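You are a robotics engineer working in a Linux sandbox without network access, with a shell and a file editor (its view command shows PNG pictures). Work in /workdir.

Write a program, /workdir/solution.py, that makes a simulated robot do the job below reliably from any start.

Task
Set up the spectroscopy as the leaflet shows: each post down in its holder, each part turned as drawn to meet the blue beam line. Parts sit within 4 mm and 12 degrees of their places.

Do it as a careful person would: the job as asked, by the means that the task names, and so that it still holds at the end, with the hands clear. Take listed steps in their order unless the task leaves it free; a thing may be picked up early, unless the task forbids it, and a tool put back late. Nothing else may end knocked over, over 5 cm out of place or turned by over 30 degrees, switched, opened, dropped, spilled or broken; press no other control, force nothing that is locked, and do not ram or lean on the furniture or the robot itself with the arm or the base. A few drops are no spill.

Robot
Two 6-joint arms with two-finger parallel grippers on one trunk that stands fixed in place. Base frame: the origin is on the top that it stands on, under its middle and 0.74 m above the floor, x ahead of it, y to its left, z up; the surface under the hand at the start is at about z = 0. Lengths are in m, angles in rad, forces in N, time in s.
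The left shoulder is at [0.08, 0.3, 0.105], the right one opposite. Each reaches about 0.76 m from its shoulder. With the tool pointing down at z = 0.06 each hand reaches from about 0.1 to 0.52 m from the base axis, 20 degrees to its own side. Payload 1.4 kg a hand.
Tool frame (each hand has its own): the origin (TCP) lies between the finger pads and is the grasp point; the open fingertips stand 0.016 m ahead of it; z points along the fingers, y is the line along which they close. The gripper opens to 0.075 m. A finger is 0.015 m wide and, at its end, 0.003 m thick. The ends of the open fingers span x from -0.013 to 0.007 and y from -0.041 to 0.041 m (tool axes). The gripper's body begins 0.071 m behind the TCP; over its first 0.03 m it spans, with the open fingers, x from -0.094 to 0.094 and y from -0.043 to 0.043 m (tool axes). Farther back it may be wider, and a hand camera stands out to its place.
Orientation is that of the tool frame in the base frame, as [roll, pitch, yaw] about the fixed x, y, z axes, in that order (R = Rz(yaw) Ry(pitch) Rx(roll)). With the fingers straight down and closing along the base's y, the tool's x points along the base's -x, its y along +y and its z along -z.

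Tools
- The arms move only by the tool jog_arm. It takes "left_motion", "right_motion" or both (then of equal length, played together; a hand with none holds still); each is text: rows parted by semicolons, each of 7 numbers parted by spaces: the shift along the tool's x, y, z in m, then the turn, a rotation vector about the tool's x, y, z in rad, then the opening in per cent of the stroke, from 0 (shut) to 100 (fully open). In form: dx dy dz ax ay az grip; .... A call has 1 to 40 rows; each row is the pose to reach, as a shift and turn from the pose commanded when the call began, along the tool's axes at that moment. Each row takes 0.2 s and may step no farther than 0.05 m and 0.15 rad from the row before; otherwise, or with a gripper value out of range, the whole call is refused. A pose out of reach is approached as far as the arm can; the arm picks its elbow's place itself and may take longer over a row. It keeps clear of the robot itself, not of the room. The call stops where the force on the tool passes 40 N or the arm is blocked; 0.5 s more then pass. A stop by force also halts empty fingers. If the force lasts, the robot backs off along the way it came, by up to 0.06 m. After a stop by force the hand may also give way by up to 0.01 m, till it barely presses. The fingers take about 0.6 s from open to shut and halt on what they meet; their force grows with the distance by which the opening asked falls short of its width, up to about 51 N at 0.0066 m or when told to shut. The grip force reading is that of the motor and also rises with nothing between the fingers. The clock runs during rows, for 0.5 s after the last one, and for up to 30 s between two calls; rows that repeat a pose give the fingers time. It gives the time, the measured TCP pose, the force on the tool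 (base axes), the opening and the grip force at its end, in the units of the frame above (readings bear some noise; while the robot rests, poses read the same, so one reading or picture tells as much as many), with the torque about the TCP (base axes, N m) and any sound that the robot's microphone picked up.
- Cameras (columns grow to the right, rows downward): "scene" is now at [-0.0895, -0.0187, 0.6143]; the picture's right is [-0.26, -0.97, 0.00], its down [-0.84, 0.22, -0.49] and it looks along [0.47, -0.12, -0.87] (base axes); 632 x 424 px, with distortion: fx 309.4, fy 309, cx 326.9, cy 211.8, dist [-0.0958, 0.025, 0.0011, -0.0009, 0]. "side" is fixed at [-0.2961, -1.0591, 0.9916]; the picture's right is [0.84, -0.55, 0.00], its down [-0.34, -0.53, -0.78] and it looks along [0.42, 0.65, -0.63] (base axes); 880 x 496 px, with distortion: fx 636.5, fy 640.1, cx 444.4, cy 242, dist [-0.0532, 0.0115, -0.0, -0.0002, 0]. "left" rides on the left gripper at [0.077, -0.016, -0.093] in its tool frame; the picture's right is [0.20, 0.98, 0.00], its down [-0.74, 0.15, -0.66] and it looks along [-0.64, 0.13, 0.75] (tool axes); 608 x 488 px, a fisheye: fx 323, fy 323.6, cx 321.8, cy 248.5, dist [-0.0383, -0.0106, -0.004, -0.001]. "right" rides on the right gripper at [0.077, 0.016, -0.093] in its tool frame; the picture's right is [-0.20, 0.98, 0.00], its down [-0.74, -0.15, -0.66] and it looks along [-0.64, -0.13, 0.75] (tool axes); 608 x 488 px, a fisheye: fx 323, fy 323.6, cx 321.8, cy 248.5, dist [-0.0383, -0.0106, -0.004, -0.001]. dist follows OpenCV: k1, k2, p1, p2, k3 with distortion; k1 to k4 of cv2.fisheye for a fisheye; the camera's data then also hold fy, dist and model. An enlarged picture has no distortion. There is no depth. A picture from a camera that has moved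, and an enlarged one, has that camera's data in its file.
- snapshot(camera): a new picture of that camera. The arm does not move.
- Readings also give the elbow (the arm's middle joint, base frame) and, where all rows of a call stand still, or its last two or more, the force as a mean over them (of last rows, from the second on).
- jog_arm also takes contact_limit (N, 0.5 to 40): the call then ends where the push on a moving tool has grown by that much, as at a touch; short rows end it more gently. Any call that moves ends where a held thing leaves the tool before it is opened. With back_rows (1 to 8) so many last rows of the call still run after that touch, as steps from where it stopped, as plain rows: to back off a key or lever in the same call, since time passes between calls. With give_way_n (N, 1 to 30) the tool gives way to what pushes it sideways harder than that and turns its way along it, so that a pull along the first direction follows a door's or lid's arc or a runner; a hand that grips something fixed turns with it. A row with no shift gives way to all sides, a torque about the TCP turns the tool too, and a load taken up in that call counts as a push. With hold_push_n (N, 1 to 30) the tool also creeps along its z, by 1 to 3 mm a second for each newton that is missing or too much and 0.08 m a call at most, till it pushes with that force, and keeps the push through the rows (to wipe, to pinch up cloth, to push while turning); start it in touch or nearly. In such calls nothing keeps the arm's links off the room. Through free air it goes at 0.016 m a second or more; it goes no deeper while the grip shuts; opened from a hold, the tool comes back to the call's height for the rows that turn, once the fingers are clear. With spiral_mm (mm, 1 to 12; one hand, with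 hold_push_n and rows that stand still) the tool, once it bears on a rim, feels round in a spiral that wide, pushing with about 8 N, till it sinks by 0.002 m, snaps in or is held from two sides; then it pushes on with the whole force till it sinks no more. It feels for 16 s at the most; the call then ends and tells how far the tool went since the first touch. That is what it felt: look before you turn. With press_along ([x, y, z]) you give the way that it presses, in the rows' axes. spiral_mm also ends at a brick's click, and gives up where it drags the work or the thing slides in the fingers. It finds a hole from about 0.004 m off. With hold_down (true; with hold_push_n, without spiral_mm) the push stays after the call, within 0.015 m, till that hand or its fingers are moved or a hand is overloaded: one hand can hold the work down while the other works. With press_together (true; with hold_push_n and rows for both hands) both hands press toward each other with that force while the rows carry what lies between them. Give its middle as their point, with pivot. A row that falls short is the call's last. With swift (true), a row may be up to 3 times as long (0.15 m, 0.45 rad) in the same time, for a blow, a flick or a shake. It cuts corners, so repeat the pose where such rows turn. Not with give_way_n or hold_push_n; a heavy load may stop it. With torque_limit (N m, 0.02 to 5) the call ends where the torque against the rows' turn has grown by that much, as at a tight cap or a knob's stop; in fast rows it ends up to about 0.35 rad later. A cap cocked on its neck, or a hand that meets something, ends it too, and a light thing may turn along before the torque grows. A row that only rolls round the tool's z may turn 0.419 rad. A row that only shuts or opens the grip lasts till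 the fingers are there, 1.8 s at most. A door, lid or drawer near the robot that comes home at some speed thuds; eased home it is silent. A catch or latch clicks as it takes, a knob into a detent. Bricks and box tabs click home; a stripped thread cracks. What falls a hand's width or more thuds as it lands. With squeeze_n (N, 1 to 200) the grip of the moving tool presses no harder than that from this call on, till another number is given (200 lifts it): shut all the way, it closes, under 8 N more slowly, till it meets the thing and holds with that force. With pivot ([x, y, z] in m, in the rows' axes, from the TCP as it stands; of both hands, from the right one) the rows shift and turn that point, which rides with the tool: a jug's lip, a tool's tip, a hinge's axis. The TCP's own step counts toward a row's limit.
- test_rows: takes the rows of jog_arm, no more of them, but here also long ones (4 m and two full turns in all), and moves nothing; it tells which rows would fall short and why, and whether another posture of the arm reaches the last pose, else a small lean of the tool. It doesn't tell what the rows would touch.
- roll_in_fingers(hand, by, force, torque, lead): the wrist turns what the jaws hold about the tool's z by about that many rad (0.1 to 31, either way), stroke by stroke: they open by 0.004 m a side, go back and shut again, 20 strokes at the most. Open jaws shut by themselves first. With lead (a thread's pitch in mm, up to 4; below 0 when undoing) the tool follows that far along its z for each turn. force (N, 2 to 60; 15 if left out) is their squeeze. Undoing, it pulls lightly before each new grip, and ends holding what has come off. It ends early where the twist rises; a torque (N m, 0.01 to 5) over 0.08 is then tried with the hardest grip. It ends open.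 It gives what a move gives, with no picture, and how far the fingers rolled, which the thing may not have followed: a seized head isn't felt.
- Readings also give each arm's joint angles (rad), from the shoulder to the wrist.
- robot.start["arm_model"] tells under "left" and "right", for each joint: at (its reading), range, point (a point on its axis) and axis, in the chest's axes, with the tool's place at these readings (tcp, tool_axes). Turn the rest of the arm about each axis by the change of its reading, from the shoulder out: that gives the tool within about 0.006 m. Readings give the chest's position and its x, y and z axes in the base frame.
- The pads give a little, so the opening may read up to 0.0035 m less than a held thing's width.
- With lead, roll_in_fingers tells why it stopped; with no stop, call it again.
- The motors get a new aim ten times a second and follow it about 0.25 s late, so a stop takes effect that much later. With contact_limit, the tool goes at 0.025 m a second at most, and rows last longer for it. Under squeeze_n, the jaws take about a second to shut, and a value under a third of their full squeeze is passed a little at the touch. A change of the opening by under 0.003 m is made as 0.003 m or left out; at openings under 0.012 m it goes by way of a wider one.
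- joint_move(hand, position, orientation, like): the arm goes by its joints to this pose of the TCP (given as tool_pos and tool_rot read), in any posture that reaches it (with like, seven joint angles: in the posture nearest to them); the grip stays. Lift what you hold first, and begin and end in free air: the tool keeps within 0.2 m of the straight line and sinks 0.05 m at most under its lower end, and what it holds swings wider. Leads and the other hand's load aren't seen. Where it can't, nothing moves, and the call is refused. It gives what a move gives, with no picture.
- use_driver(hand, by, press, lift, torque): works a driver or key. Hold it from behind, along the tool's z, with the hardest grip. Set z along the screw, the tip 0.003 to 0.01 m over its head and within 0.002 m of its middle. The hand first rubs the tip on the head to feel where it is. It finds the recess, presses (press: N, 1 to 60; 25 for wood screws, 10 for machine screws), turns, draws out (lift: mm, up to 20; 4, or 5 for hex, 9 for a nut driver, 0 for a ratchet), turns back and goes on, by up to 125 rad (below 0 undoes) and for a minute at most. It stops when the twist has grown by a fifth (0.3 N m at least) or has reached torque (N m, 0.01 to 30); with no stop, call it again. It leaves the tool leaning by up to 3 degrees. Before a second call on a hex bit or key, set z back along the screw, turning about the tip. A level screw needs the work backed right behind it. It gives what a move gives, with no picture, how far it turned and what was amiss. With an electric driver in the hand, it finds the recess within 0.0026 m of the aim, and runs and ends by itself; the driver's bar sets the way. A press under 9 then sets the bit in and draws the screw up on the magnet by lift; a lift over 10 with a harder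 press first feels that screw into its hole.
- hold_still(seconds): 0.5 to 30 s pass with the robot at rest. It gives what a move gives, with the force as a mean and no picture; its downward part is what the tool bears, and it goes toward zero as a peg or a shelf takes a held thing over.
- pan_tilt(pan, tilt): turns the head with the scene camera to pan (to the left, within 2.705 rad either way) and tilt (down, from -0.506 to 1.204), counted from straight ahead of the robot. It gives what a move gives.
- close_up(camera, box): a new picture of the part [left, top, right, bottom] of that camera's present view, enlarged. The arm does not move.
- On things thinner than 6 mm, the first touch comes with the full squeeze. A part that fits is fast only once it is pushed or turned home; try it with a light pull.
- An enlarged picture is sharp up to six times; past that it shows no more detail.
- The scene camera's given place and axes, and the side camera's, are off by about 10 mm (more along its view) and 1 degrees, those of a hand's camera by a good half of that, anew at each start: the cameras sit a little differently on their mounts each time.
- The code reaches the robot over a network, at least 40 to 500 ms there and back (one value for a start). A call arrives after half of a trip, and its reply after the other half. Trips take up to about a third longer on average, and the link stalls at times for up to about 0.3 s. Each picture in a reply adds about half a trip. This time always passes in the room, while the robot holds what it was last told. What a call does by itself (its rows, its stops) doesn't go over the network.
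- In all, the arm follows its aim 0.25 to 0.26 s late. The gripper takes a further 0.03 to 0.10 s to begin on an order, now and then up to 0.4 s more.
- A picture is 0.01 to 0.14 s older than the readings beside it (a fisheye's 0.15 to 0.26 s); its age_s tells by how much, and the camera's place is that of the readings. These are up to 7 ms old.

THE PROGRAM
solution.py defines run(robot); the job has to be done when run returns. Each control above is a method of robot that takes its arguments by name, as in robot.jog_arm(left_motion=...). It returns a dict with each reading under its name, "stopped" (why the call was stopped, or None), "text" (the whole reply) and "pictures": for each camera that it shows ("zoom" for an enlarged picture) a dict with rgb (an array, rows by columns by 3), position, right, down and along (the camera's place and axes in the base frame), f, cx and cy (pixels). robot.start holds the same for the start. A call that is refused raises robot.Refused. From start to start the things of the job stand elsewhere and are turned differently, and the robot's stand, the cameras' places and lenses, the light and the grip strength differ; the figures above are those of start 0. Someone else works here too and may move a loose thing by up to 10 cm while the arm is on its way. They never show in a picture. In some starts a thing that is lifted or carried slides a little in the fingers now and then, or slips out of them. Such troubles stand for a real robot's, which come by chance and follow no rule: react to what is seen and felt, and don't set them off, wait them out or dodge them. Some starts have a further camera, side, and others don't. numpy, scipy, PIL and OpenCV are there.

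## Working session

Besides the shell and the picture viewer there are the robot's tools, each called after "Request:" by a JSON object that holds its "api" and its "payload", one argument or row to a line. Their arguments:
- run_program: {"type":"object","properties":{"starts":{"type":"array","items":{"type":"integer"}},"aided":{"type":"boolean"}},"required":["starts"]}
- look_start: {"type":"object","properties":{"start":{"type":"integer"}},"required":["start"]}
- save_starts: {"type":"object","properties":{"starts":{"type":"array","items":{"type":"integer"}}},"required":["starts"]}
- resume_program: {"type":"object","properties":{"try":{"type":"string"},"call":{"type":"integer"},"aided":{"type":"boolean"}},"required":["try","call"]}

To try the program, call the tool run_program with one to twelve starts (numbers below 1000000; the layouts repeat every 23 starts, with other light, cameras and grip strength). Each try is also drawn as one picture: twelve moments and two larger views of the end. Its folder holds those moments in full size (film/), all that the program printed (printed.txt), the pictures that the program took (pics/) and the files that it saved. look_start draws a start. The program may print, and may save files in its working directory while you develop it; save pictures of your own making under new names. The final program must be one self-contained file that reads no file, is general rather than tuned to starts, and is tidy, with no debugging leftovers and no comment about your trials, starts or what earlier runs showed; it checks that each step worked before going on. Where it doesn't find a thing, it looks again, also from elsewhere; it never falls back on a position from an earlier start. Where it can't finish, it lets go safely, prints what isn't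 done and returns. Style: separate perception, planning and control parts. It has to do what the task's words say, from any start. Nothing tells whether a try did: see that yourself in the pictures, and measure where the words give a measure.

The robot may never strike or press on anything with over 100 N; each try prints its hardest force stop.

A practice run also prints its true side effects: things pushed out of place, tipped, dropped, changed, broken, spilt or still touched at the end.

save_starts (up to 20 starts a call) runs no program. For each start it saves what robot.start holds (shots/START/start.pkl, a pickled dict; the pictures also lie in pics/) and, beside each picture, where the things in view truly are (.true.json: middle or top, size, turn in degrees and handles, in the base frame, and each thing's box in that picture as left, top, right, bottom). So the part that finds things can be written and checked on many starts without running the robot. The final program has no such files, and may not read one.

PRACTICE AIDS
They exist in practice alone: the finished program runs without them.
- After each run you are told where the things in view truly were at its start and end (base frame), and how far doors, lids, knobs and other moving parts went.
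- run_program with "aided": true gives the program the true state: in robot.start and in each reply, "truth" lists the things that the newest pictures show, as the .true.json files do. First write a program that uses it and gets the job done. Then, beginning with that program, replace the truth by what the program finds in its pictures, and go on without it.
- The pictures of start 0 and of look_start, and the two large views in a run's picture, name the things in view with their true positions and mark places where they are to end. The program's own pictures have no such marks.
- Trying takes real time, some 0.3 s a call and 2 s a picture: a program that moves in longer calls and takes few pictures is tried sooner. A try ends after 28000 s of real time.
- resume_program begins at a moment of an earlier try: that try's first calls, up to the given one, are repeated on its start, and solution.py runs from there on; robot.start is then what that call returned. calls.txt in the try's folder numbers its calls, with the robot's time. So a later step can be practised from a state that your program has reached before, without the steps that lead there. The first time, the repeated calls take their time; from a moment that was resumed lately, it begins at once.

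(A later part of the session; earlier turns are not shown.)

View /tmp/b.png

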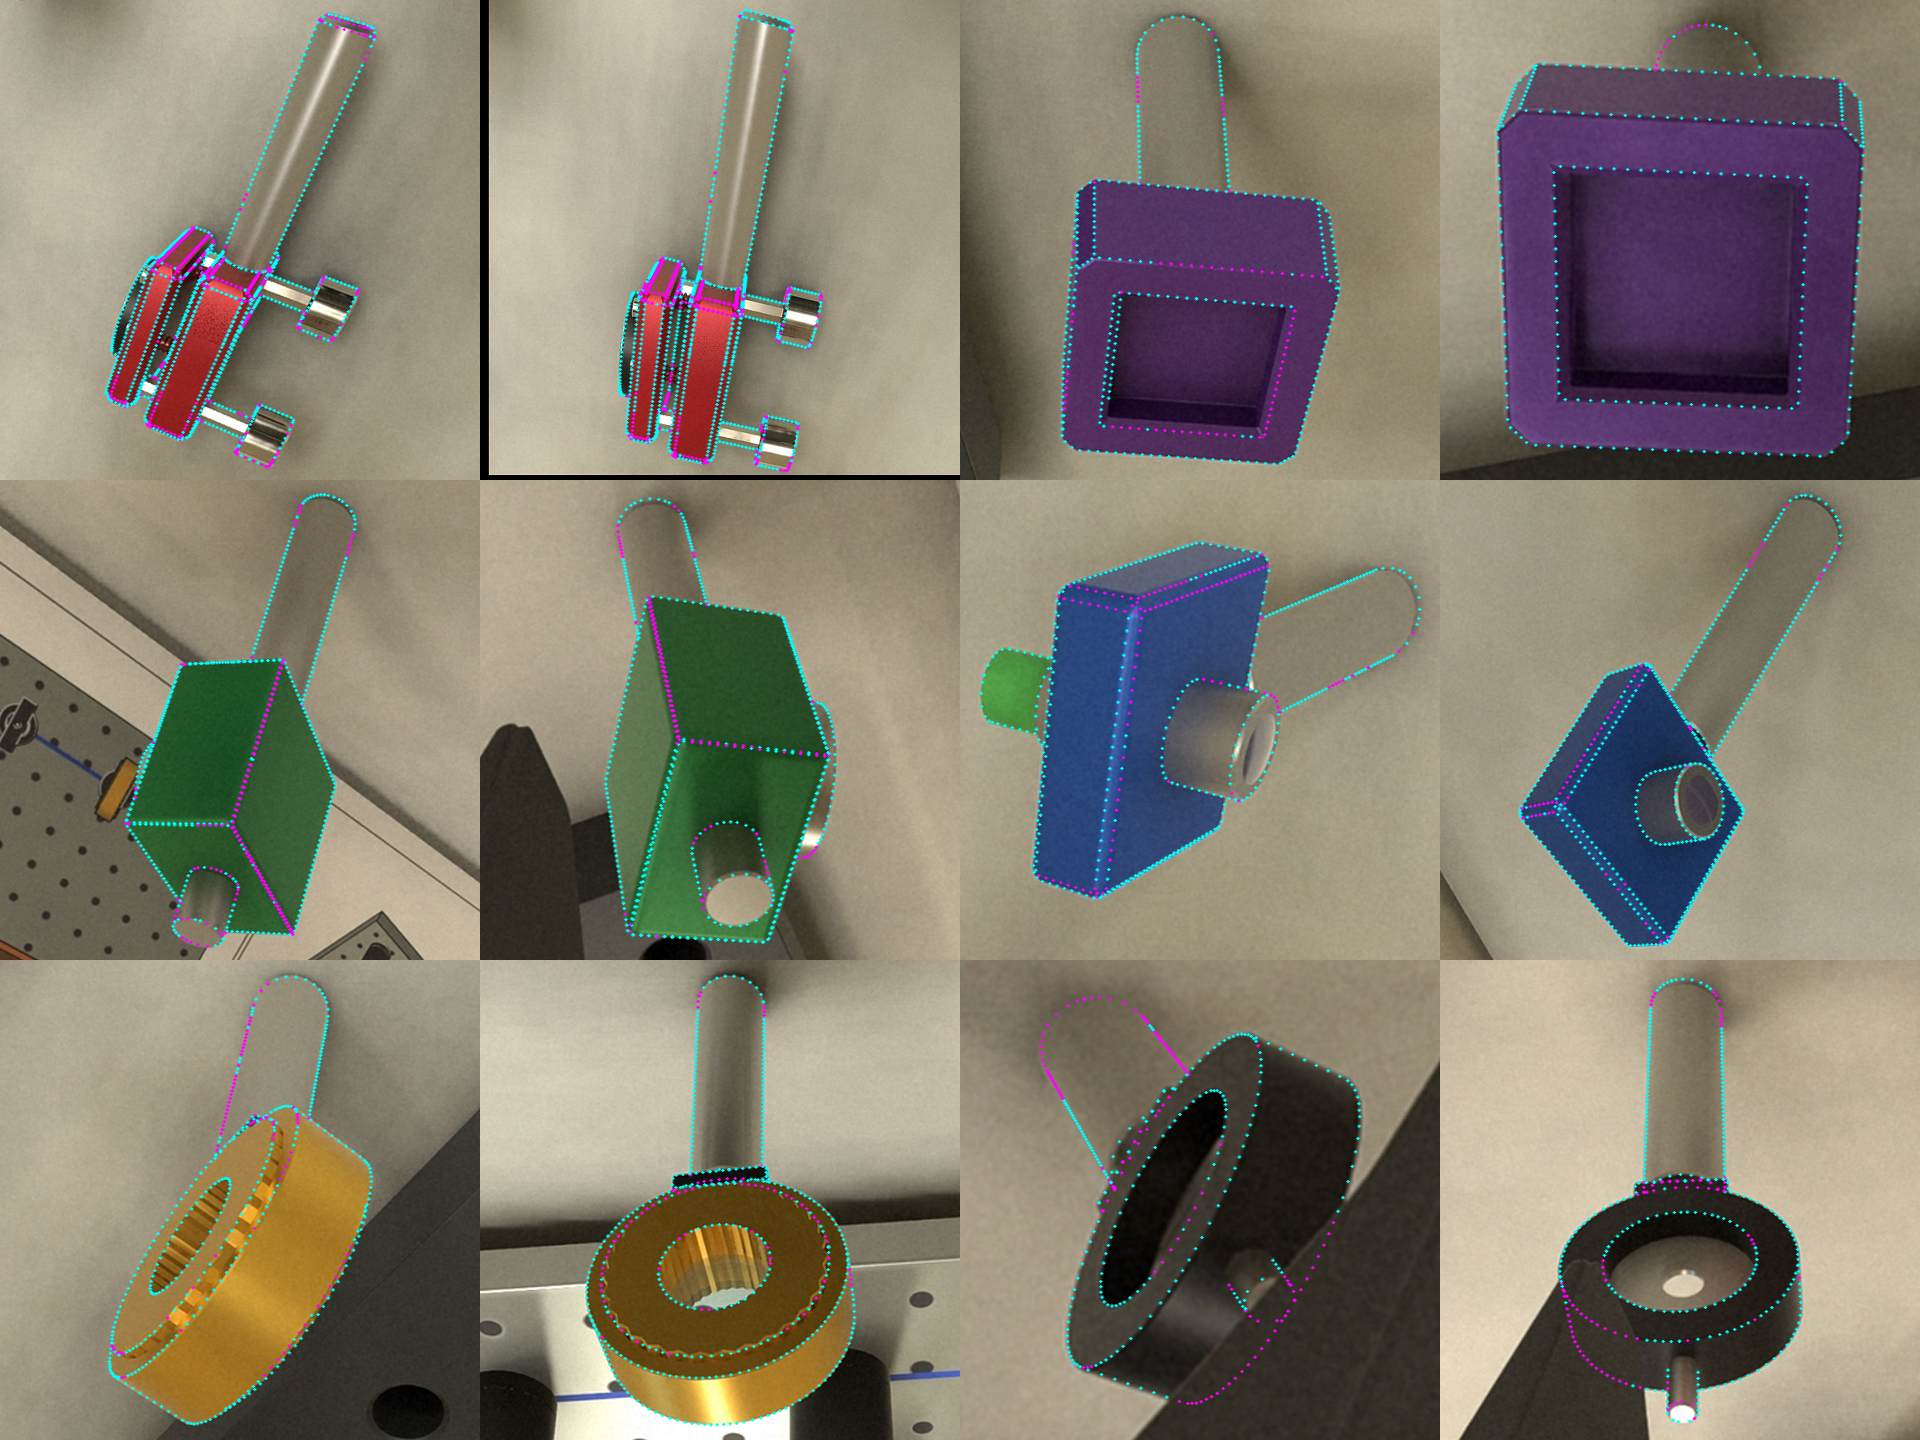

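View /tmp/a.png

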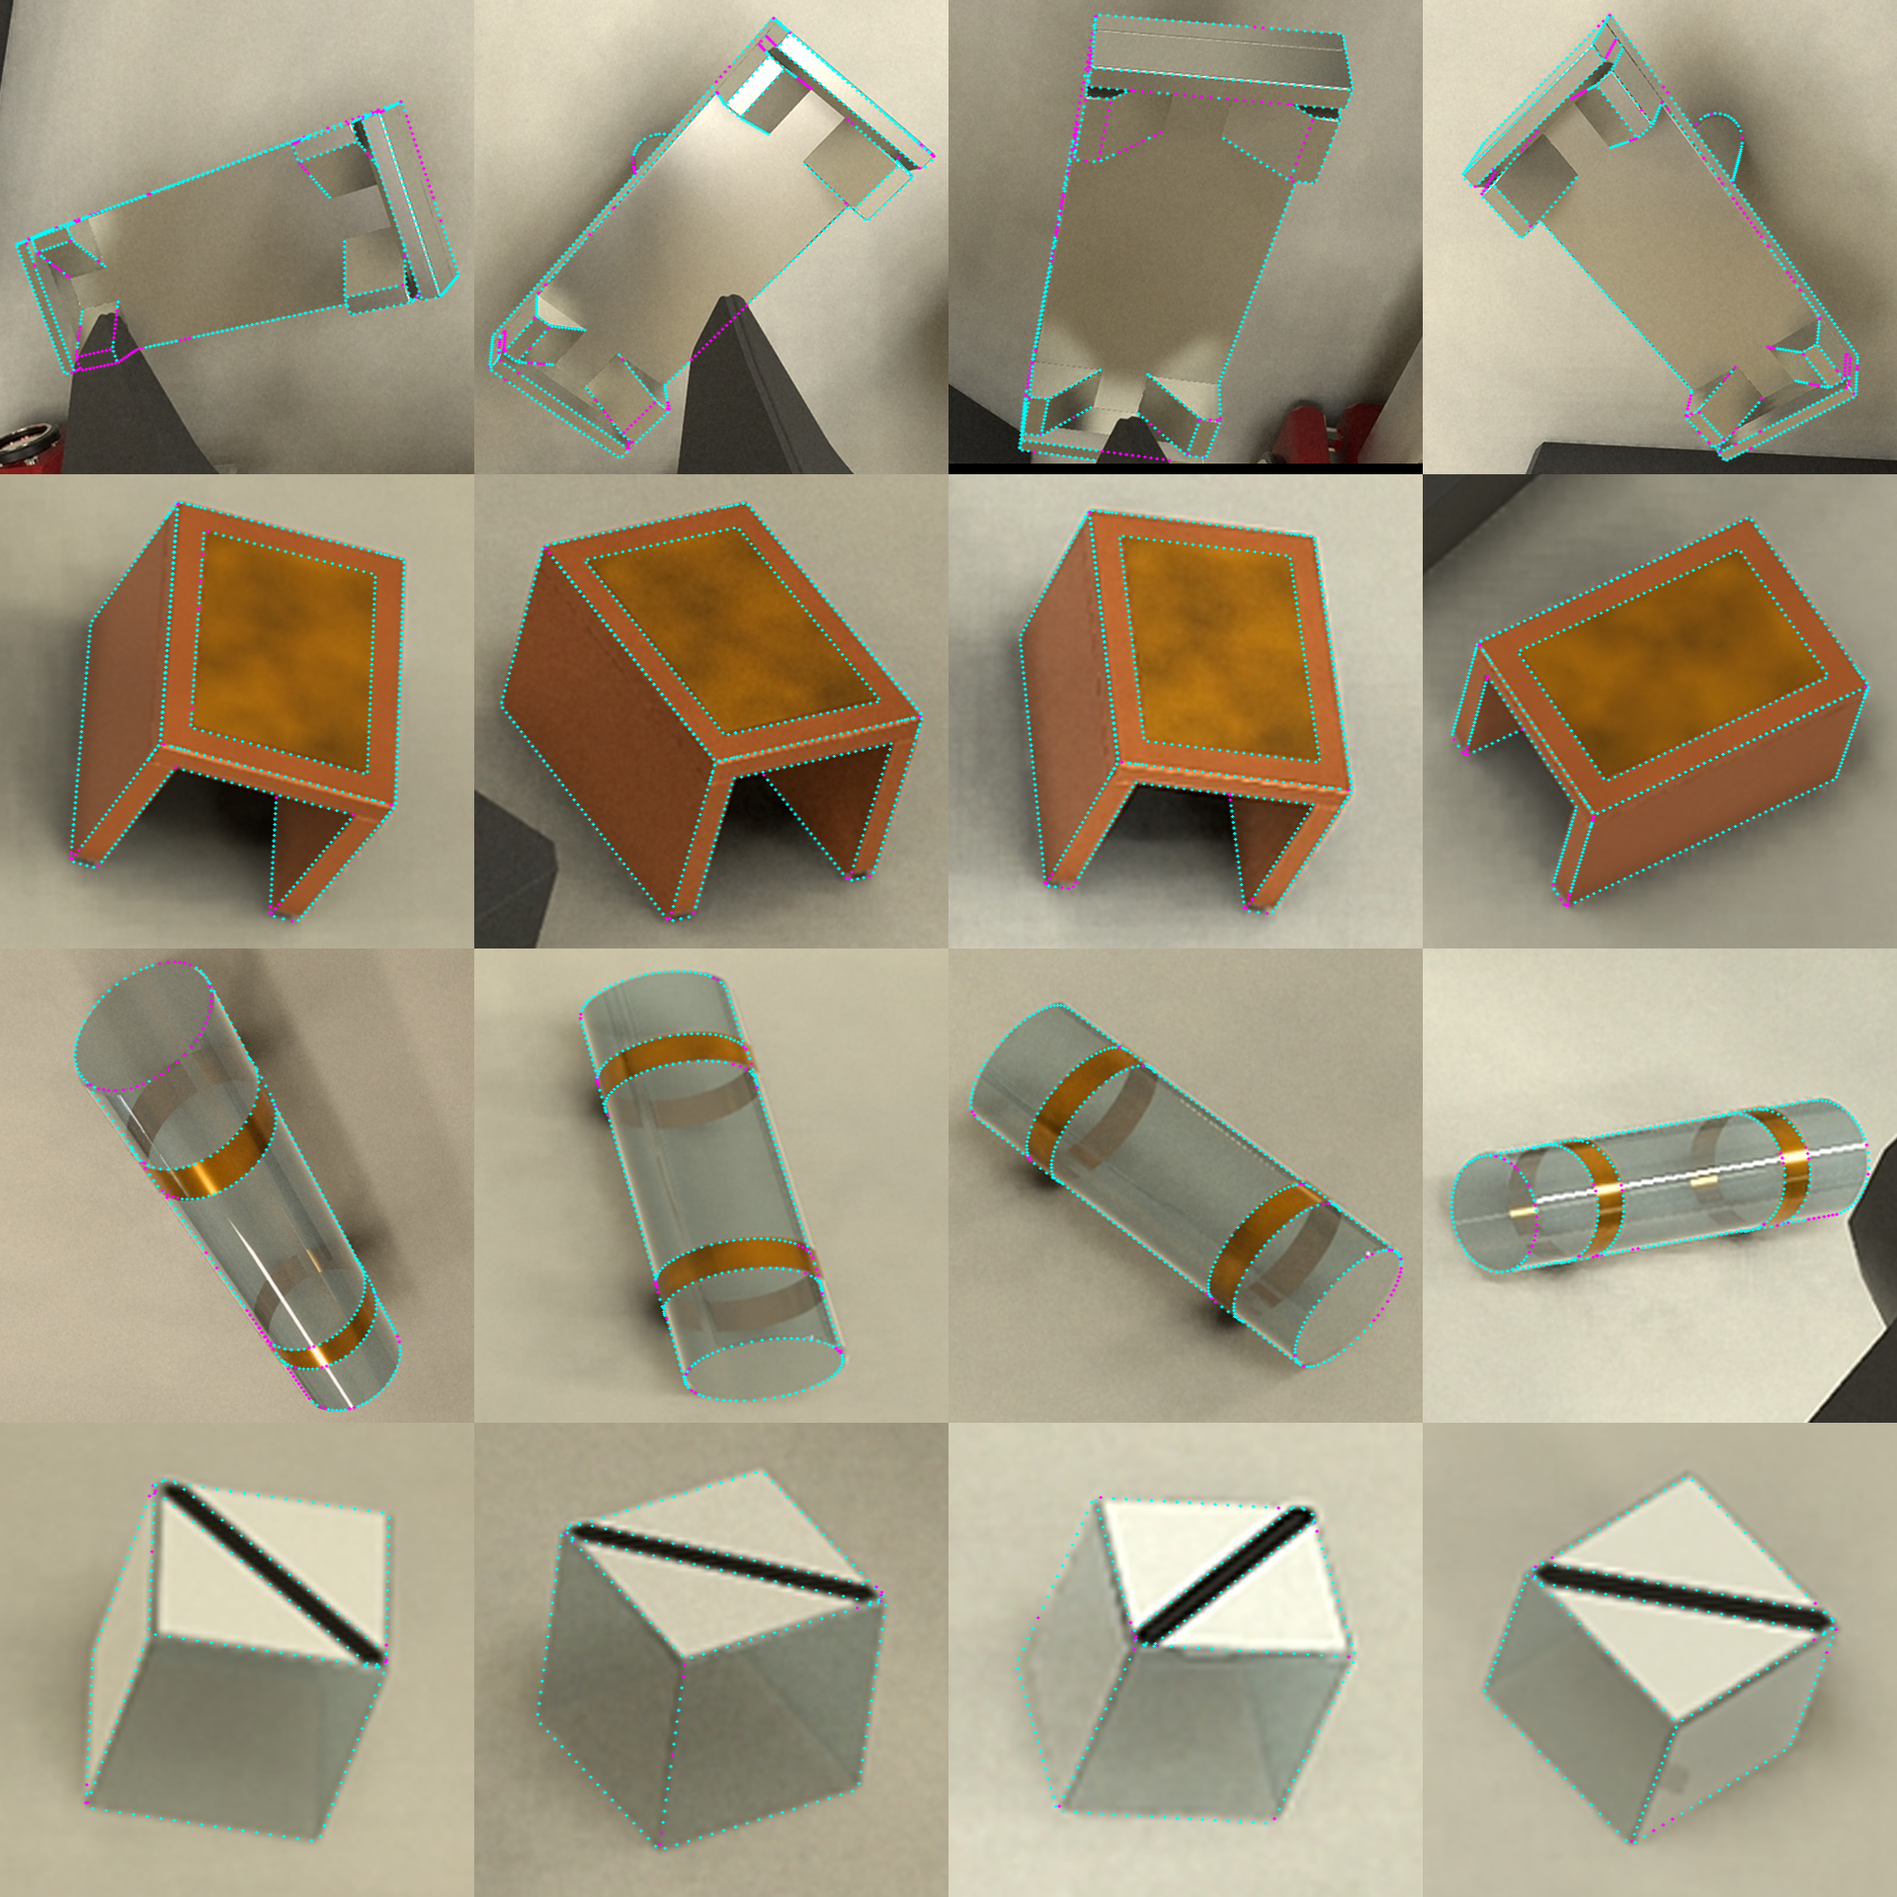

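```bash
cd /workdir; ls; wc -l src/*.py dev/*.py
```

```text
dev
pics
runs
shots
solution.py
src
start0
   75 src/fit.py
   80 src/geom.py
   71 src/kin.py
   14 src/search.py
  128 src/shape.py
   70 src/view.py
   42 dev/board0.py
   15 dev/cal0.py
   32 dev/cal1.py
   11 dev/cal2.py
   10 dev/cam0.py
   39 dev/fitdims.py
   48 dev/init_parts.py
   12 dev/mont.py
   54 dev/pm.py
   43 dev/rig.py
    9 dev/truth.py
  753 total
```

```bash
cd /workdir; cat src/geom.py src/kin.py src/view.py
```

```text
import numpy as np
import cv2
from scipy.spatial.transform import Rotation
#--
# ======================================================================
# Geometry: poses are 4 x 4 matrices, lengths in m, angles in rad
# ======================================================================

MM = 0.001
X, Y, Z = np.eye(3)


def unit(v):
    v = np.asarray(v, float)
    return v / (np.linalg.norm(v, axis=-1, keepdims=True) + 1e-12)


def turn(vector):
    """Rotation matrix of a rotation vector."""
    return cv2.Rodrigues(np.asarray(vector, float).reshape(3, 1))[0]


def turn_vector(rotation):
    return Rotation.from_matrix(rotation[:3, :3]).as_rotvec()


def turn_between(a, b):
    """Smallest rotation that takes direction a to direction b."""
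    axis = np.cross(a, b)
    if np.linalg.norm(axis) < 1e-9 and np.dot(a, b) < 0:
        return turn(np.pi * unit(np.cross(a, X if abs(a[0]) < 0.9 else Y)))
    return turn(unit(axis) * np.arctan2(np.linalg.norm(axis), np.dot(a, b)))


def angle_between(a, b):
    return float(np.arctan2(np.linalg.norm(np.cross(a, b)), np.dot(a, b)))


def wrap(angle, period=2 * np.pi):
    return (angle + period / 2) % period - period / 2


def pose(position=(0, 0, 0), rotation=None):
    result = np.eye(4)
    result[:3, 3] = position
    if rotation is not None:
        result[:3, :3] = rotation
    return result


def inverse(p):
    return pose(-p[:3, :3].T @ p[:3, 3], p[:3, :3].T)


def apply(p, points):
    return np.asarray(points) @ p[:3, :3].T + p[:3, 3]


def shifted(p, shift):
    return pose(p[:3, 3] + shift, p[:3, :3])


def turned_about(p, point, rotation):
    """Pose p, turned about a point of the frame that it is given in."""
    return pose(point + rotation @ (p[:3, 3] - point), rotation @ p[:3, :3])


def heading(p):
    return float(np.arctan2(p[1, 0], p[0, 0]))


def gap(a, b):
    """Distance and angle between two poses."""
    return (float(np.linalg.norm(a[:3, 3] - b[:3, 3])),
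            float(np.linalg.norm(turn_vector(a[:3, :3].T @ b[:3, :3]))))


def blend(a, b, share):
    return pose(a[:3, 3] + share * (b[:3, 3] - a[:3, 3]),
                a[:3, :3] @ turn(share * turn_vector(a[:3, :3].T @ b[:3, :3])))
from geom import *
#--
# ======================================================================
# Kinematics of one arm
# ======================================================================

class Chain:
    """Base yaw, three pitch joints, a side joint and a roll; sizes come from the arm model."""

    def __init__(self, model, chest):
        used = [i for i, axis in enumerate(model["axis"]) if np.any(axis)]
        self.used = used
        self.at = np.array(model["at"], float)[used]
        self.limits = np.array(model["range"], float)[used]
        self.points = np.array(model["point"], float)[used] + chest
        self.axes = unit(np.array(model["axis"], float)[used])
        left, _, right = np.linalg.svd(np.array(model["tool_axes"], float).T)
        self.tool = pose(np.array(model["tcp"]) + chest, left @ right)
        self.sense = float(np.sign(self.axes[0, 2]))
        self.base = self.points[0] * (1, 1, 0)
        p, roll_axis = self.points, self.tool[:3, 2]
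        wrist = p[5] + roll_axis * np.dot(p[4] - p[5], roll_axis)
        self.shoulder = np.array([np.linalg.norm((p[1] - p[0])[:2]), p[1, 2]])
        self.lengths = [np.linalg.norm(b - a) for a, b in ((p[1], p[2]), (p[2], p[3]), (p[3], wrist))]
        self.crank = angle_between(p[2] - p[1], p[3] - p[2]) - self.at[2]
        self.wrist_in_tool = apply(inverse(self.tool), wrist)

    def links(self, q):
        """Tool pose, and each joint's point and axis, at the joint angles q."""
        moved, points, axes = np.eye(4), [], []
        for point, axis, angle in zip(self.points, self.axes, q - self.at):
            points.append(apply(moved, point))
            axes.append(moved[:3, :3] @ axis)
            moved = moved @ turned_about(np.eye(4), point, turn(axis * angle))
        return moved @ self.tool, np.array(points), np.array(axes)

    def forward(self, q):
        return self.links(q)[0]

    def solve(self, tools):
        """Joint angles for tool poses (..., 4, 4), and how far they stay inside their ranges."""
        tools = np.asarray(tools)
        along, across = tools[..., :3, 2], tools[..., :3, 0]
        wrist = tools[..., :3, 3] + tools[..., :3, :3] @ self.wrist_in_tool - self.base
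        azimuth = np.arctan2(wrist[..., 1], wrist[..., 0])
        out = np.stack([np.cos(azimuth), np.sin(azimuth), 0 * azimuth], -1)
        normal = np.cross(Z, out)
        side = np.arcsin(np.clip((along * normal).sum(-1), -1, 1))
        pitch = np.arctan2((along * out).sum(-1), along[..., 2]) % (2 * np.pi)
        upper, fore, last = self.lengths
        r = np.hypot(wrist[..., 0], wrist[..., 1]) - last * np.sin(pitch) - self.shoulder[0]
        z = wrist[..., 2] - last * np.cos(pitch) - self.shoulder[1]
        cosine = (r * r + z * z - upper ** 2 - fore ** 2) / (2 * upper * fore)
        bend = np.arccos(np.clip(cosine, -1, 1))
        lift = np.arctan2(r, z) - np.arctan2(fore * np.sin(bend), upper + fore * np.cos(bend))
        unrolled = np.cos(pitch)[..., None] * out - np.sin(pitch)[..., None] * Z
        roll = np.arctan2((np.cross(unrolled, across) * along).sum(-1), (unrolled * across).sum(-1))
        q = np.stack([self.sense * azimuth, lift, bend - self.crank, pitch - lift - bend + self.crank,
                      np.pi / 2 - self.sense * side, self.sense * roll], -1)
        margin = np.minimum(q - self.limits[:, 0], self.limits[:, 1] - q).min(-1)
        return q, np.minimum(margin, np.where(cosine < 1, bend - 0.25, 0.75 - cosine))

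    def skeleton(self, q):
        """Shoulder, elbow, wrist joint and wrist centre for joint angles (..., 6)."""
        azimuth = self.sense * q[..., 0]
        out = np.stack([np.cos(azimuth), np.sin(azimuth), 0 * azimuth], -1)
        points = [self.base + self.shoulder[0] * out + self.shoulder[1] * Z]
        slopes = (q[..., 1], q[..., 1] + q[..., 2] + self.crank, q[..., 1:4].sum(-1))
        for length, slope in zip(self.lengths, slopes):
            points.append(points[-1] + length * (np.sin(slope)[..., None] * out + np.cos(slope)[..., None] * Z))
        return np.stack(points, -2)
from geom import *
#--
# ======================================================================
# Perception, part 1: pictures and their cameras
# ======================================================================

class View:
    """One picture with its lens and the pose of its camera."""

    def __init__(self, picture):
        self.rgb = np.ascontiguousarray(picture["rgb"])
        self.size = self.rgb.shape[1::-1]
        self.focal = np.array([picture["f"], picture.get("fy", picture["f"])], float)
        self.centre = np.array([picture["cx"], picture["cy"]], float) - 0.5
        self.lens = picture.get("model") if picture.get("dist") is not None else None
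        self.dist = np.asarray(picture["dist"], float) if self.lens else None
        left, _, right = np.linalg.svd(np.array([picture[k] for k in ("right", "down", "along")], float).T)
        self.stated = pose(picture["position"], left @ right)
        self.pose = self.stated

    def pixels(self, local):
        """Pixels of points given in the camera's frame."""
        x, y, z = local[..., 0], local[..., 1], local[..., 2]
        k = self.dist
        if self.lens == "fisheye":
            r = np.hypot(x, y) + 1e-12
            t = np.minimum(np.arctan2(r, z), 1.45)
            t2 = t * t
            scale = t * (1 + t2 * (k[0] + t2 * (k[1] + t2 * (k[2] + t2 * k[3])))) / r
            x, y = x * scale, y * scale
        else:
            z = np.maximum(z, 1e-3)
            x, y = x / z, y / z
            if self.lens:
                r2 = np.minimum(x * x + y * y, 4.0)
                scale = 1 + r2 * (k[0] + r2 * (k[1] + r2 * k[4]))
                x, y = (x * scale + 2 * k[2] * x * y + k[3] * (r2 + 2 * x * x),
                        y * scale + k[2] * (r2 + 2 * y * y) + 2 * k[3] * x * y)
        return np.stack([x, y], -1) * self.focal + self.centre

    def project(self, points):
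        return self.pixels(apply(inverse(self.pose), points))

    def rays(self, pixels):
        """Unit directions of pixels, in the world."""
        flat = np.asarray(pixels, float).reshape(-1, 1, 2)
        matrix = np.array([[self.focal[0], 0, self.centre[0]], [0, self.focal[1], self.centre[1]], [0, 0, 1]])
        if self.lens == "fisheye":
            xy = cv2.fisheye.undistortPoints(flat, matrix, self.dist)
        else:
            xy = cv2.undistortPointsIter(flat, matrix, self.dist, None, None, (cv2.TERM_CRITERIA_COUNT, 20, 0))
        local = unit(np.c_[xy.reshape(-1, 2), np.ones(len(flat))])
        return (local @ self.pose[:3, :3].T).reshape(np.shape(pixels)[:-1] + (3,))

    def on_level(self, pixels, height):
        """World points at a given height that the pixels show."""
        rays = self.rays(pixels)
        return self.pose[:3, 3] + rays * ((height - self.pose[2, 3]) / np.minimum(rays[..., 2:], -1e-3))

    def inside(self, pixels, border=2):
        return np.all((pixels >= border) & (pixels <= np.array(self.size) - 1 - border), axis=-1)


def sample(image, pixels):
    """Bilinear values of an image at pixels (..., 2)."""
    flat = np.asarray(pixels, np.float32).reshape(-1, 2)
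    grid = np.zeros((-(-len(flat) // 512) * 512, 2), np.float32)
    grid[:len(flat)] = flat
    values = cv2.remap(image, grid.reshape(-1, 512, 2), None, cv2.INTER_LINEAR, borderMode=cv2.BORDER_REPLICATE)
    return values.reshape((-1,) + image.shape[2:])[:len(flat)].reshape(np.shape(pixels)[:-1] + image.shape[2:])
```

```bash
cd /workdir; cat src/shape.py src/fit.py src/search.py
```

```text
from geom import *
from scipy.spatial import ConvexHull
#--
# ======================================================================
# Shapes: unions of convex pieces, with points on their edges and faces
# ======================================================================

def block(xs, ys, zs, paint, bevel=0.0):
    """A box between the given limits in mm, with bevelled edges."""
    middle = np.mean([xs, ys, zs], axis=1)
    half = np.ptp([xs, ys, zs], axis=1) / 2
    signs = np.array([[a, b, c] for a in (-1, 1) for b in (-1, 1) for c in (-1, 1)])
    corners = [middle + signs * (half - bevel * (1 - axis)) for axis in np.eye(3)]
    return np.unique(np.concatenate(corners), axis=0) * MM, paint


def circle(axis, centre, level, radius, sides=24):
    """Points in mm round an axis (0, 1 or 2); centre holds the two other coordinates."""
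    angles = (np.arange(sides) + 0.5) * 2 * np.pi / sides
    flat = np.asarray(centre) + radius * np.c_[np.cos(angles), np.sin(angles)]
    return np.insert(flat, axis, level, axis=1)


def rod(axis, centre, ends, radius, paint, bevel=(0.0, 0.0), sides=24):
    rings = [circle(axis, centre, level, r, sides) for level, r in
             ((ends[0], radius - bevel[0]), (ends[0] + bevel[0], radius),
              (ends[1] - bevel[1], radius), (ends[1], radius - bevel[1]))]
    return np.unique(np.concatenate(rings), axis=0) * MM, paint


def solid(corners, paint):
    return np.array(corners, float) * MM, paint


def outline(corners, normal, paint=None):
    """A closed line drawn on a face that has the given normal."""
    return np.array(corners, float) * MM, np.array(normal, float), paint


class Shape:
    def __init__(self, pieces, outlines=(), spacing=2.0 * MM):
        self.pieces = pieces
        self.corners = np.concatenate([corners for corners, _ in pieces])
        self.low, self.high = self.corners.min(0), self.corners.max(0)
        self.middle = (self.low + self.high) / 2
        self.radius = np.linalg.norm(self.corners - self.middle, axis=1).max()
        hulls = [ConvexHull(corners) for corners, _ in pieces]
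        planes = [np.unique(np.round(hull.equations, 6), axis=0) for hull in hulls]
        self.planes = np.concatenate(planes)
        self.first_plane = np.cumsum([0] + [len(p) for p in planes[:-1]])
        self._find_edges(hulls, outlines, spacing)
        self._find_skin(hulls, 1.5 * spacing)
        self.glances = {}

    def depths(self, points):
        """How far points lie outside each piece (below zero: inside)."""
        return np.maximum.reduceat(points @ self.planes[:, :3].T + self.planes[:, 3], self.first_plane, axis=-1)

    def _find_edges(self, hulls, outlines, spacing):
        lines = []
        for number, hull in enumerate(hulls):
            for face, neighbours in enumerate(hull.neighbors):
                for corner, other in enumerate(neighbours):
                    a, b = hull.equations[face, :3], hull.equations[other, :3]
                    if other > face and a @ b < 0.9999:
                        ends = hull.points[np.delete(hull.simplices[face], corner)]
                        lines.append((*ends, a, b, a @ b < 0.88, self.pieces[number][1], number))
        for corners, normal, paint in outlines:
            for a, b in zip(corners, np.roll(corners, -1, axis=0)):
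                lines.append((a, b, normal, normal, True, paint, -1))
        rows, rest = [], 0.5
        for a, b, *details in lines:
            rest += np.linalg.norm(b - a) / spacing
            count, rest = int(rest), rest % 1
            rows += [(a + (b - a) * (i + 0.5) / count, unit(b - a), *details) for i in range(count)]
        at, along, first, second, crease, paint, owner = (np.array(column) for column in zip(*rows))
        others = np.arange(len(hulls)) != owner[:, None]
        keep = ~((self.depths(at) < -0.1 * MM) & others).any(1)
        alike = others & (np.array([p for _, p in self.pieces], object) == paint[:, None]) & (owner >= 0)[:, None]
        for a, b in ((first, second), (second, first)):
            beyond = unit(b - a * (a * b).sum(1, keepdims=True))
            keep &= ~((self.depths(at + 0.4 * MM * beyond - 0.1 * MM * a) < 0) & alike).any(1)
        self.edge, self.edge_along, self.crease = at[keep], along[keep], crease[keep]
        self.edge_faces = np.stack([first[keep], second[keep]], 1)
        self.edge_paint = np.array([PAINTS.index(p) if p else 0 for p in paint[keep]])
        self.edge_sharp = np.where((owner < 0) | ((first * second).sum(1) < 0.3), 1.0, 0.4)[keep]

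    def _find_skin(self, hulls, spacing):
        random, found = np.random.default_rng(0), []
        for hull, (_, paint) in zip(hulls, self.pieces):
            triangles = hull.points[hull.simplices]
            areas = np.linalg.norm(np.cross(*(triangles[:, 1:] - triangles[:, :1]).swapaxes(0, 1)), axis=1) / 2
            count = int(areas.sum() / spacing ** 2) + 1
            faces = np.searchsorted(np.cumsum(areas), (np.arange(count) + 0.5) * areas.sum() / count)
            points = np.einsum("nk,nkd->nd", random.dirichlet([1, 1, 1], count), triangles[faces])
            found.append(np.c_[points, hull.equations[faces, :3], np.full(count, PAINTS.index(paint))])
        found = np.concatenate(found)
        found = found[self.depths(found[:, :3] + 0.2 * MM * found[:, 3:6]).min(1) > 0]
        self.skin, self.skin_normal, self.skin_paint = found[:, :3], found[:, 3:6], found[:, 6].astype(int)

    def hides(self, points, eye, grown=-0.15 * MM):
        """Which of the points the shape hides from an eye (all in its own frame)."""
        planes = self.planes.astype(np.float32)
        start = points.astype(np.float32) @ planes[:, :3].T + (planes[:, 3] - np.float32(grown))
        end = planes[:, :3] @ eye.astype(np.float32) + (planes[:, 3] - np.float32(grown))
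        with np.errstate(divide="ignore", invalid="ignore"):
            share = start / (start - end)
        enter = np.where(start > 0, np.where(end > 0, 2, share), 0)
        leave = np.where((start <= 0) & (end > 0), share, 1)
        return (np.maximum.reduceat(enter, self.first_plane, axis=1)
                < np.minimum.reduceat(leave, self.first_plane, axis=1)).any(1)

    def seen_edges(self, eye):
        """Numbers of the edge points that an eye sees, and which of them lie on a contour."""
        facing = np.einsum("nkd,nd->nk", self.edge_faces, eye - self.edge) > 0
        contour = facing[:, 0] != facing[:, 1]
        numbers = np.flatnonzero(contour | (self.crease & facing[:, 0]))
        numbers = numbers[~self.hides(self.edge[numbers], eye)]
        return numbers, contour[numbers]

    def seen_skin(self, eye):
        slant = (self.skin_normal * unit(eye - self.skin)).sum(1)
        numbers = np.flatnonzero(slant > 0.1)
        numbers = numbers[~self.hides(self.skin[numbers], eye)]
        return numbers, slant[numbers]


PAINTS = ("grey", "steel", "black", "red", "orange", "gold", "green", "blue", "purple", "glass")
from view import *
from shape import *
#--
def edge_tensor(rgb, blur):
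    """Products of the colour gradients, summed over the channels, and the picture's noise level."""
    image = cv2.GaussianBlur(np.log(rgb.astype(np.float32) + 25), (0, 0), blur)
    grey = image.mean(2, keepdims=True)
    image = grey + 1.5 * (image - grey)
    dx, dy = (cv2.Scharr(image, -1, *way, scale=blur / 32) for way in ((1, 0), (0, 1)))
    tensor = np.stack([(dx * dx).sum(2), (dx * dy).sum(2), (dy * dy).sum(2)], -1)
    strength = (tensor[..., 0] + tensor[..., 2])[::3, ::3]
    return tensor, float(np.sqrt(np.median(strength[strength > 1e-9]))) if strength.max() > 1e-9 else 0.0


def across(tensor, nx, ny):
    """Strength of an edge whose normal is (nx, ny)."""
    normal = tensor[..., 0] * nx * nx + 2 * tensor[..., 1] * nx * ny + tensor[..., 2] * ny * ny
    return np.sqrt(np.maximum(3.5 * normal - 2.5 * (tensor[..., 0] + tensor[..., 2]), 0))


def edge_matches(view, shape, where, reach, blockers=()):
    """For each edge point in sight: the nearest edges of the picture along its normal."""
    if not hasattr(view,'tensor'): view.tensor, view.noise = edge_tensor(view.rgb, 1.0)
    eye = apply(inverse(where), view.pose[:3, 3])
    numbers, contour = shape.seen_edges(eye)
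    points = apply(where, shape.edge[numbers])
    pixels = view.project(points)
    tangent = view.project(points + MM * shape.edge_along[numbers] @ where[:3, :3].T) - pixels
    scale = view.focal[0] * MM / np.linalg.norm(points - view.pose[:3, 3], axis=1)
    length = np.minimum(np.linalg.norm(tangent, axis=1) / scale, 1)
    keep = view.inside(pixels) & (length > 0.2)
    for other, other_pose in blockers:
        back = inverse(other_pose)
        keep[keep] = ~other.hides(apply(back, points[keep]), apply(back, view.pose[:3, 3]), grown=1.0 * MM)
    numbers, contour, pixels = numbers[keep], contour[keep], pixels[keep]
    normal = unit(tangent[keep])[:, ::-1] * (1, -1)
    steps = np.arange(-np.ceil(reach) - 1, np.ceil(reach) + 1.1, 1.0)
    spots = pixels[:, None] + steps[:, None] * normal[:, None]
    profile = across(sample(view.tensor, spots), normal[:, :1], normal[:, 1:])
    before, here, after = profile[:, :-2], profile[:, 1:-1], profile[:, 2:]
    peak = np.where((here > before) & (here >= after), here, 0)
    offset = steps[1:-1] + np.clip(0.5 * (after - before) / np.maximum(2 * here - before - after, 1e-9), -0.5, 0.5)
    floor = 1.5 * view.noise + 0.004
    peak = np.maximum(peak - floor, 0)
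    weight = length[keep] * np.where(contour, 1.0, 0.6 * shape.edge_sharp[numbers])
    return dict(number=numbers, pixel=pixels, normal=normal, offset=offset, weight=weight, contour=contour,
                clear=peak / (peak + floor), strong=peak / (peak + 0.08))


def fit_pose(shape, where, views, reaches=(12, 8, 5, 3, 2), prior=None, blockers=(), rounds=3):
    """Moves a shape till its edges lie on those of the pictures."""
    for reach in reaches:
        matches = [(view, edge_matches(view, shape, where, reach, blockers)) for view in views]
        for _ in range(rounds):
            centre = apply(where, shape.middle)
            matrix, vector = np.diag([1e2] * 3 + [0.3] * 3), np.zeros(6)
            for view, m in matches:
                points = apply(where, shape.edge[m["number"]])
                pixels = view.project(points)
                slope = np.stack([((view.project(points + 1e-4 * axis) - pixels) * m["normal"]).sum(1) / 1e-4
                                  for axis in np.eye(3)], 1)
                slope = np.c_[slope, np.cross(points - centre, slope)]
                miss = m["offset"] - ((pixels - m["pixel"]) * m["normal"]).sum(1, keepdims=True)
                spread = reach / 2.5
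                vote = (m["clear"] * (0.15 + m["strong"]) * np.exp(-0.5 * (miss / spread) ** 2)) ** 2
                total = vote.sum(1) + 1e-12
                weight = m["weight"] * np.sqrt(total) / (np.sqrt(total) + 0.15) / (1 + spread ** 2)
                matrix += slope.T @ (slope * weight[:, None])
                vector += slope.T @ (weight * (vote * miss).sum(1) / total)
            if prior is not None:
                slope, miss = prior(where, centre)
                matrix, vector = matrix + slope.T @ slope, vector - slope.T @ miss
            step = np.linalg.solve(matrix, vector)
            where = shifted(turned_about(where, centre, turn(step[3:])), step[:3])
    return where
from fit import *
#--
def paint_maps(rgb, white):
    """How well each pixel fits each paint, from 0 to 1."""
    balanced = cv2.GaussianBlur(rgb.astype(np.float32), (0, 0), 0.8) / np.asarray(white, np.float32)
    hue, saturation, value = cv2.split(cv2.cvtColor(balanced, cv2.COLOR_RGB2HSV))
    def ramp(x, a, b): return np.clip((x - a) / (b - a), 0, 1)
    vivid = ramp(saturation, 0.25, 0.45) * ramp(saturation * value, 0.06, 0.12)
    def tone(a, b): return vivid * ramp(np.abs((hue - (a + b) / 2 + 180) % 360 - 180), (b - a) / 2 + 7, (b - a) / 2)
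    dark = ramp(value, 0.48, 0.36) * (1 - vivid)
    plain = (1 - dark) * (1 - vivid)
    maps = dict(grey=plain, steel=1 - vivid - 0.5 * dark, glass=plain, black=dark, red=tone(-20, 5), orange=tone(13, 40),
                gold=tone(30, 55), green=tone(105, 160), blue=tone(200, 235), purple=tone(255, 295))
    return np.stack([maps[p] for p in PAINTS])
```

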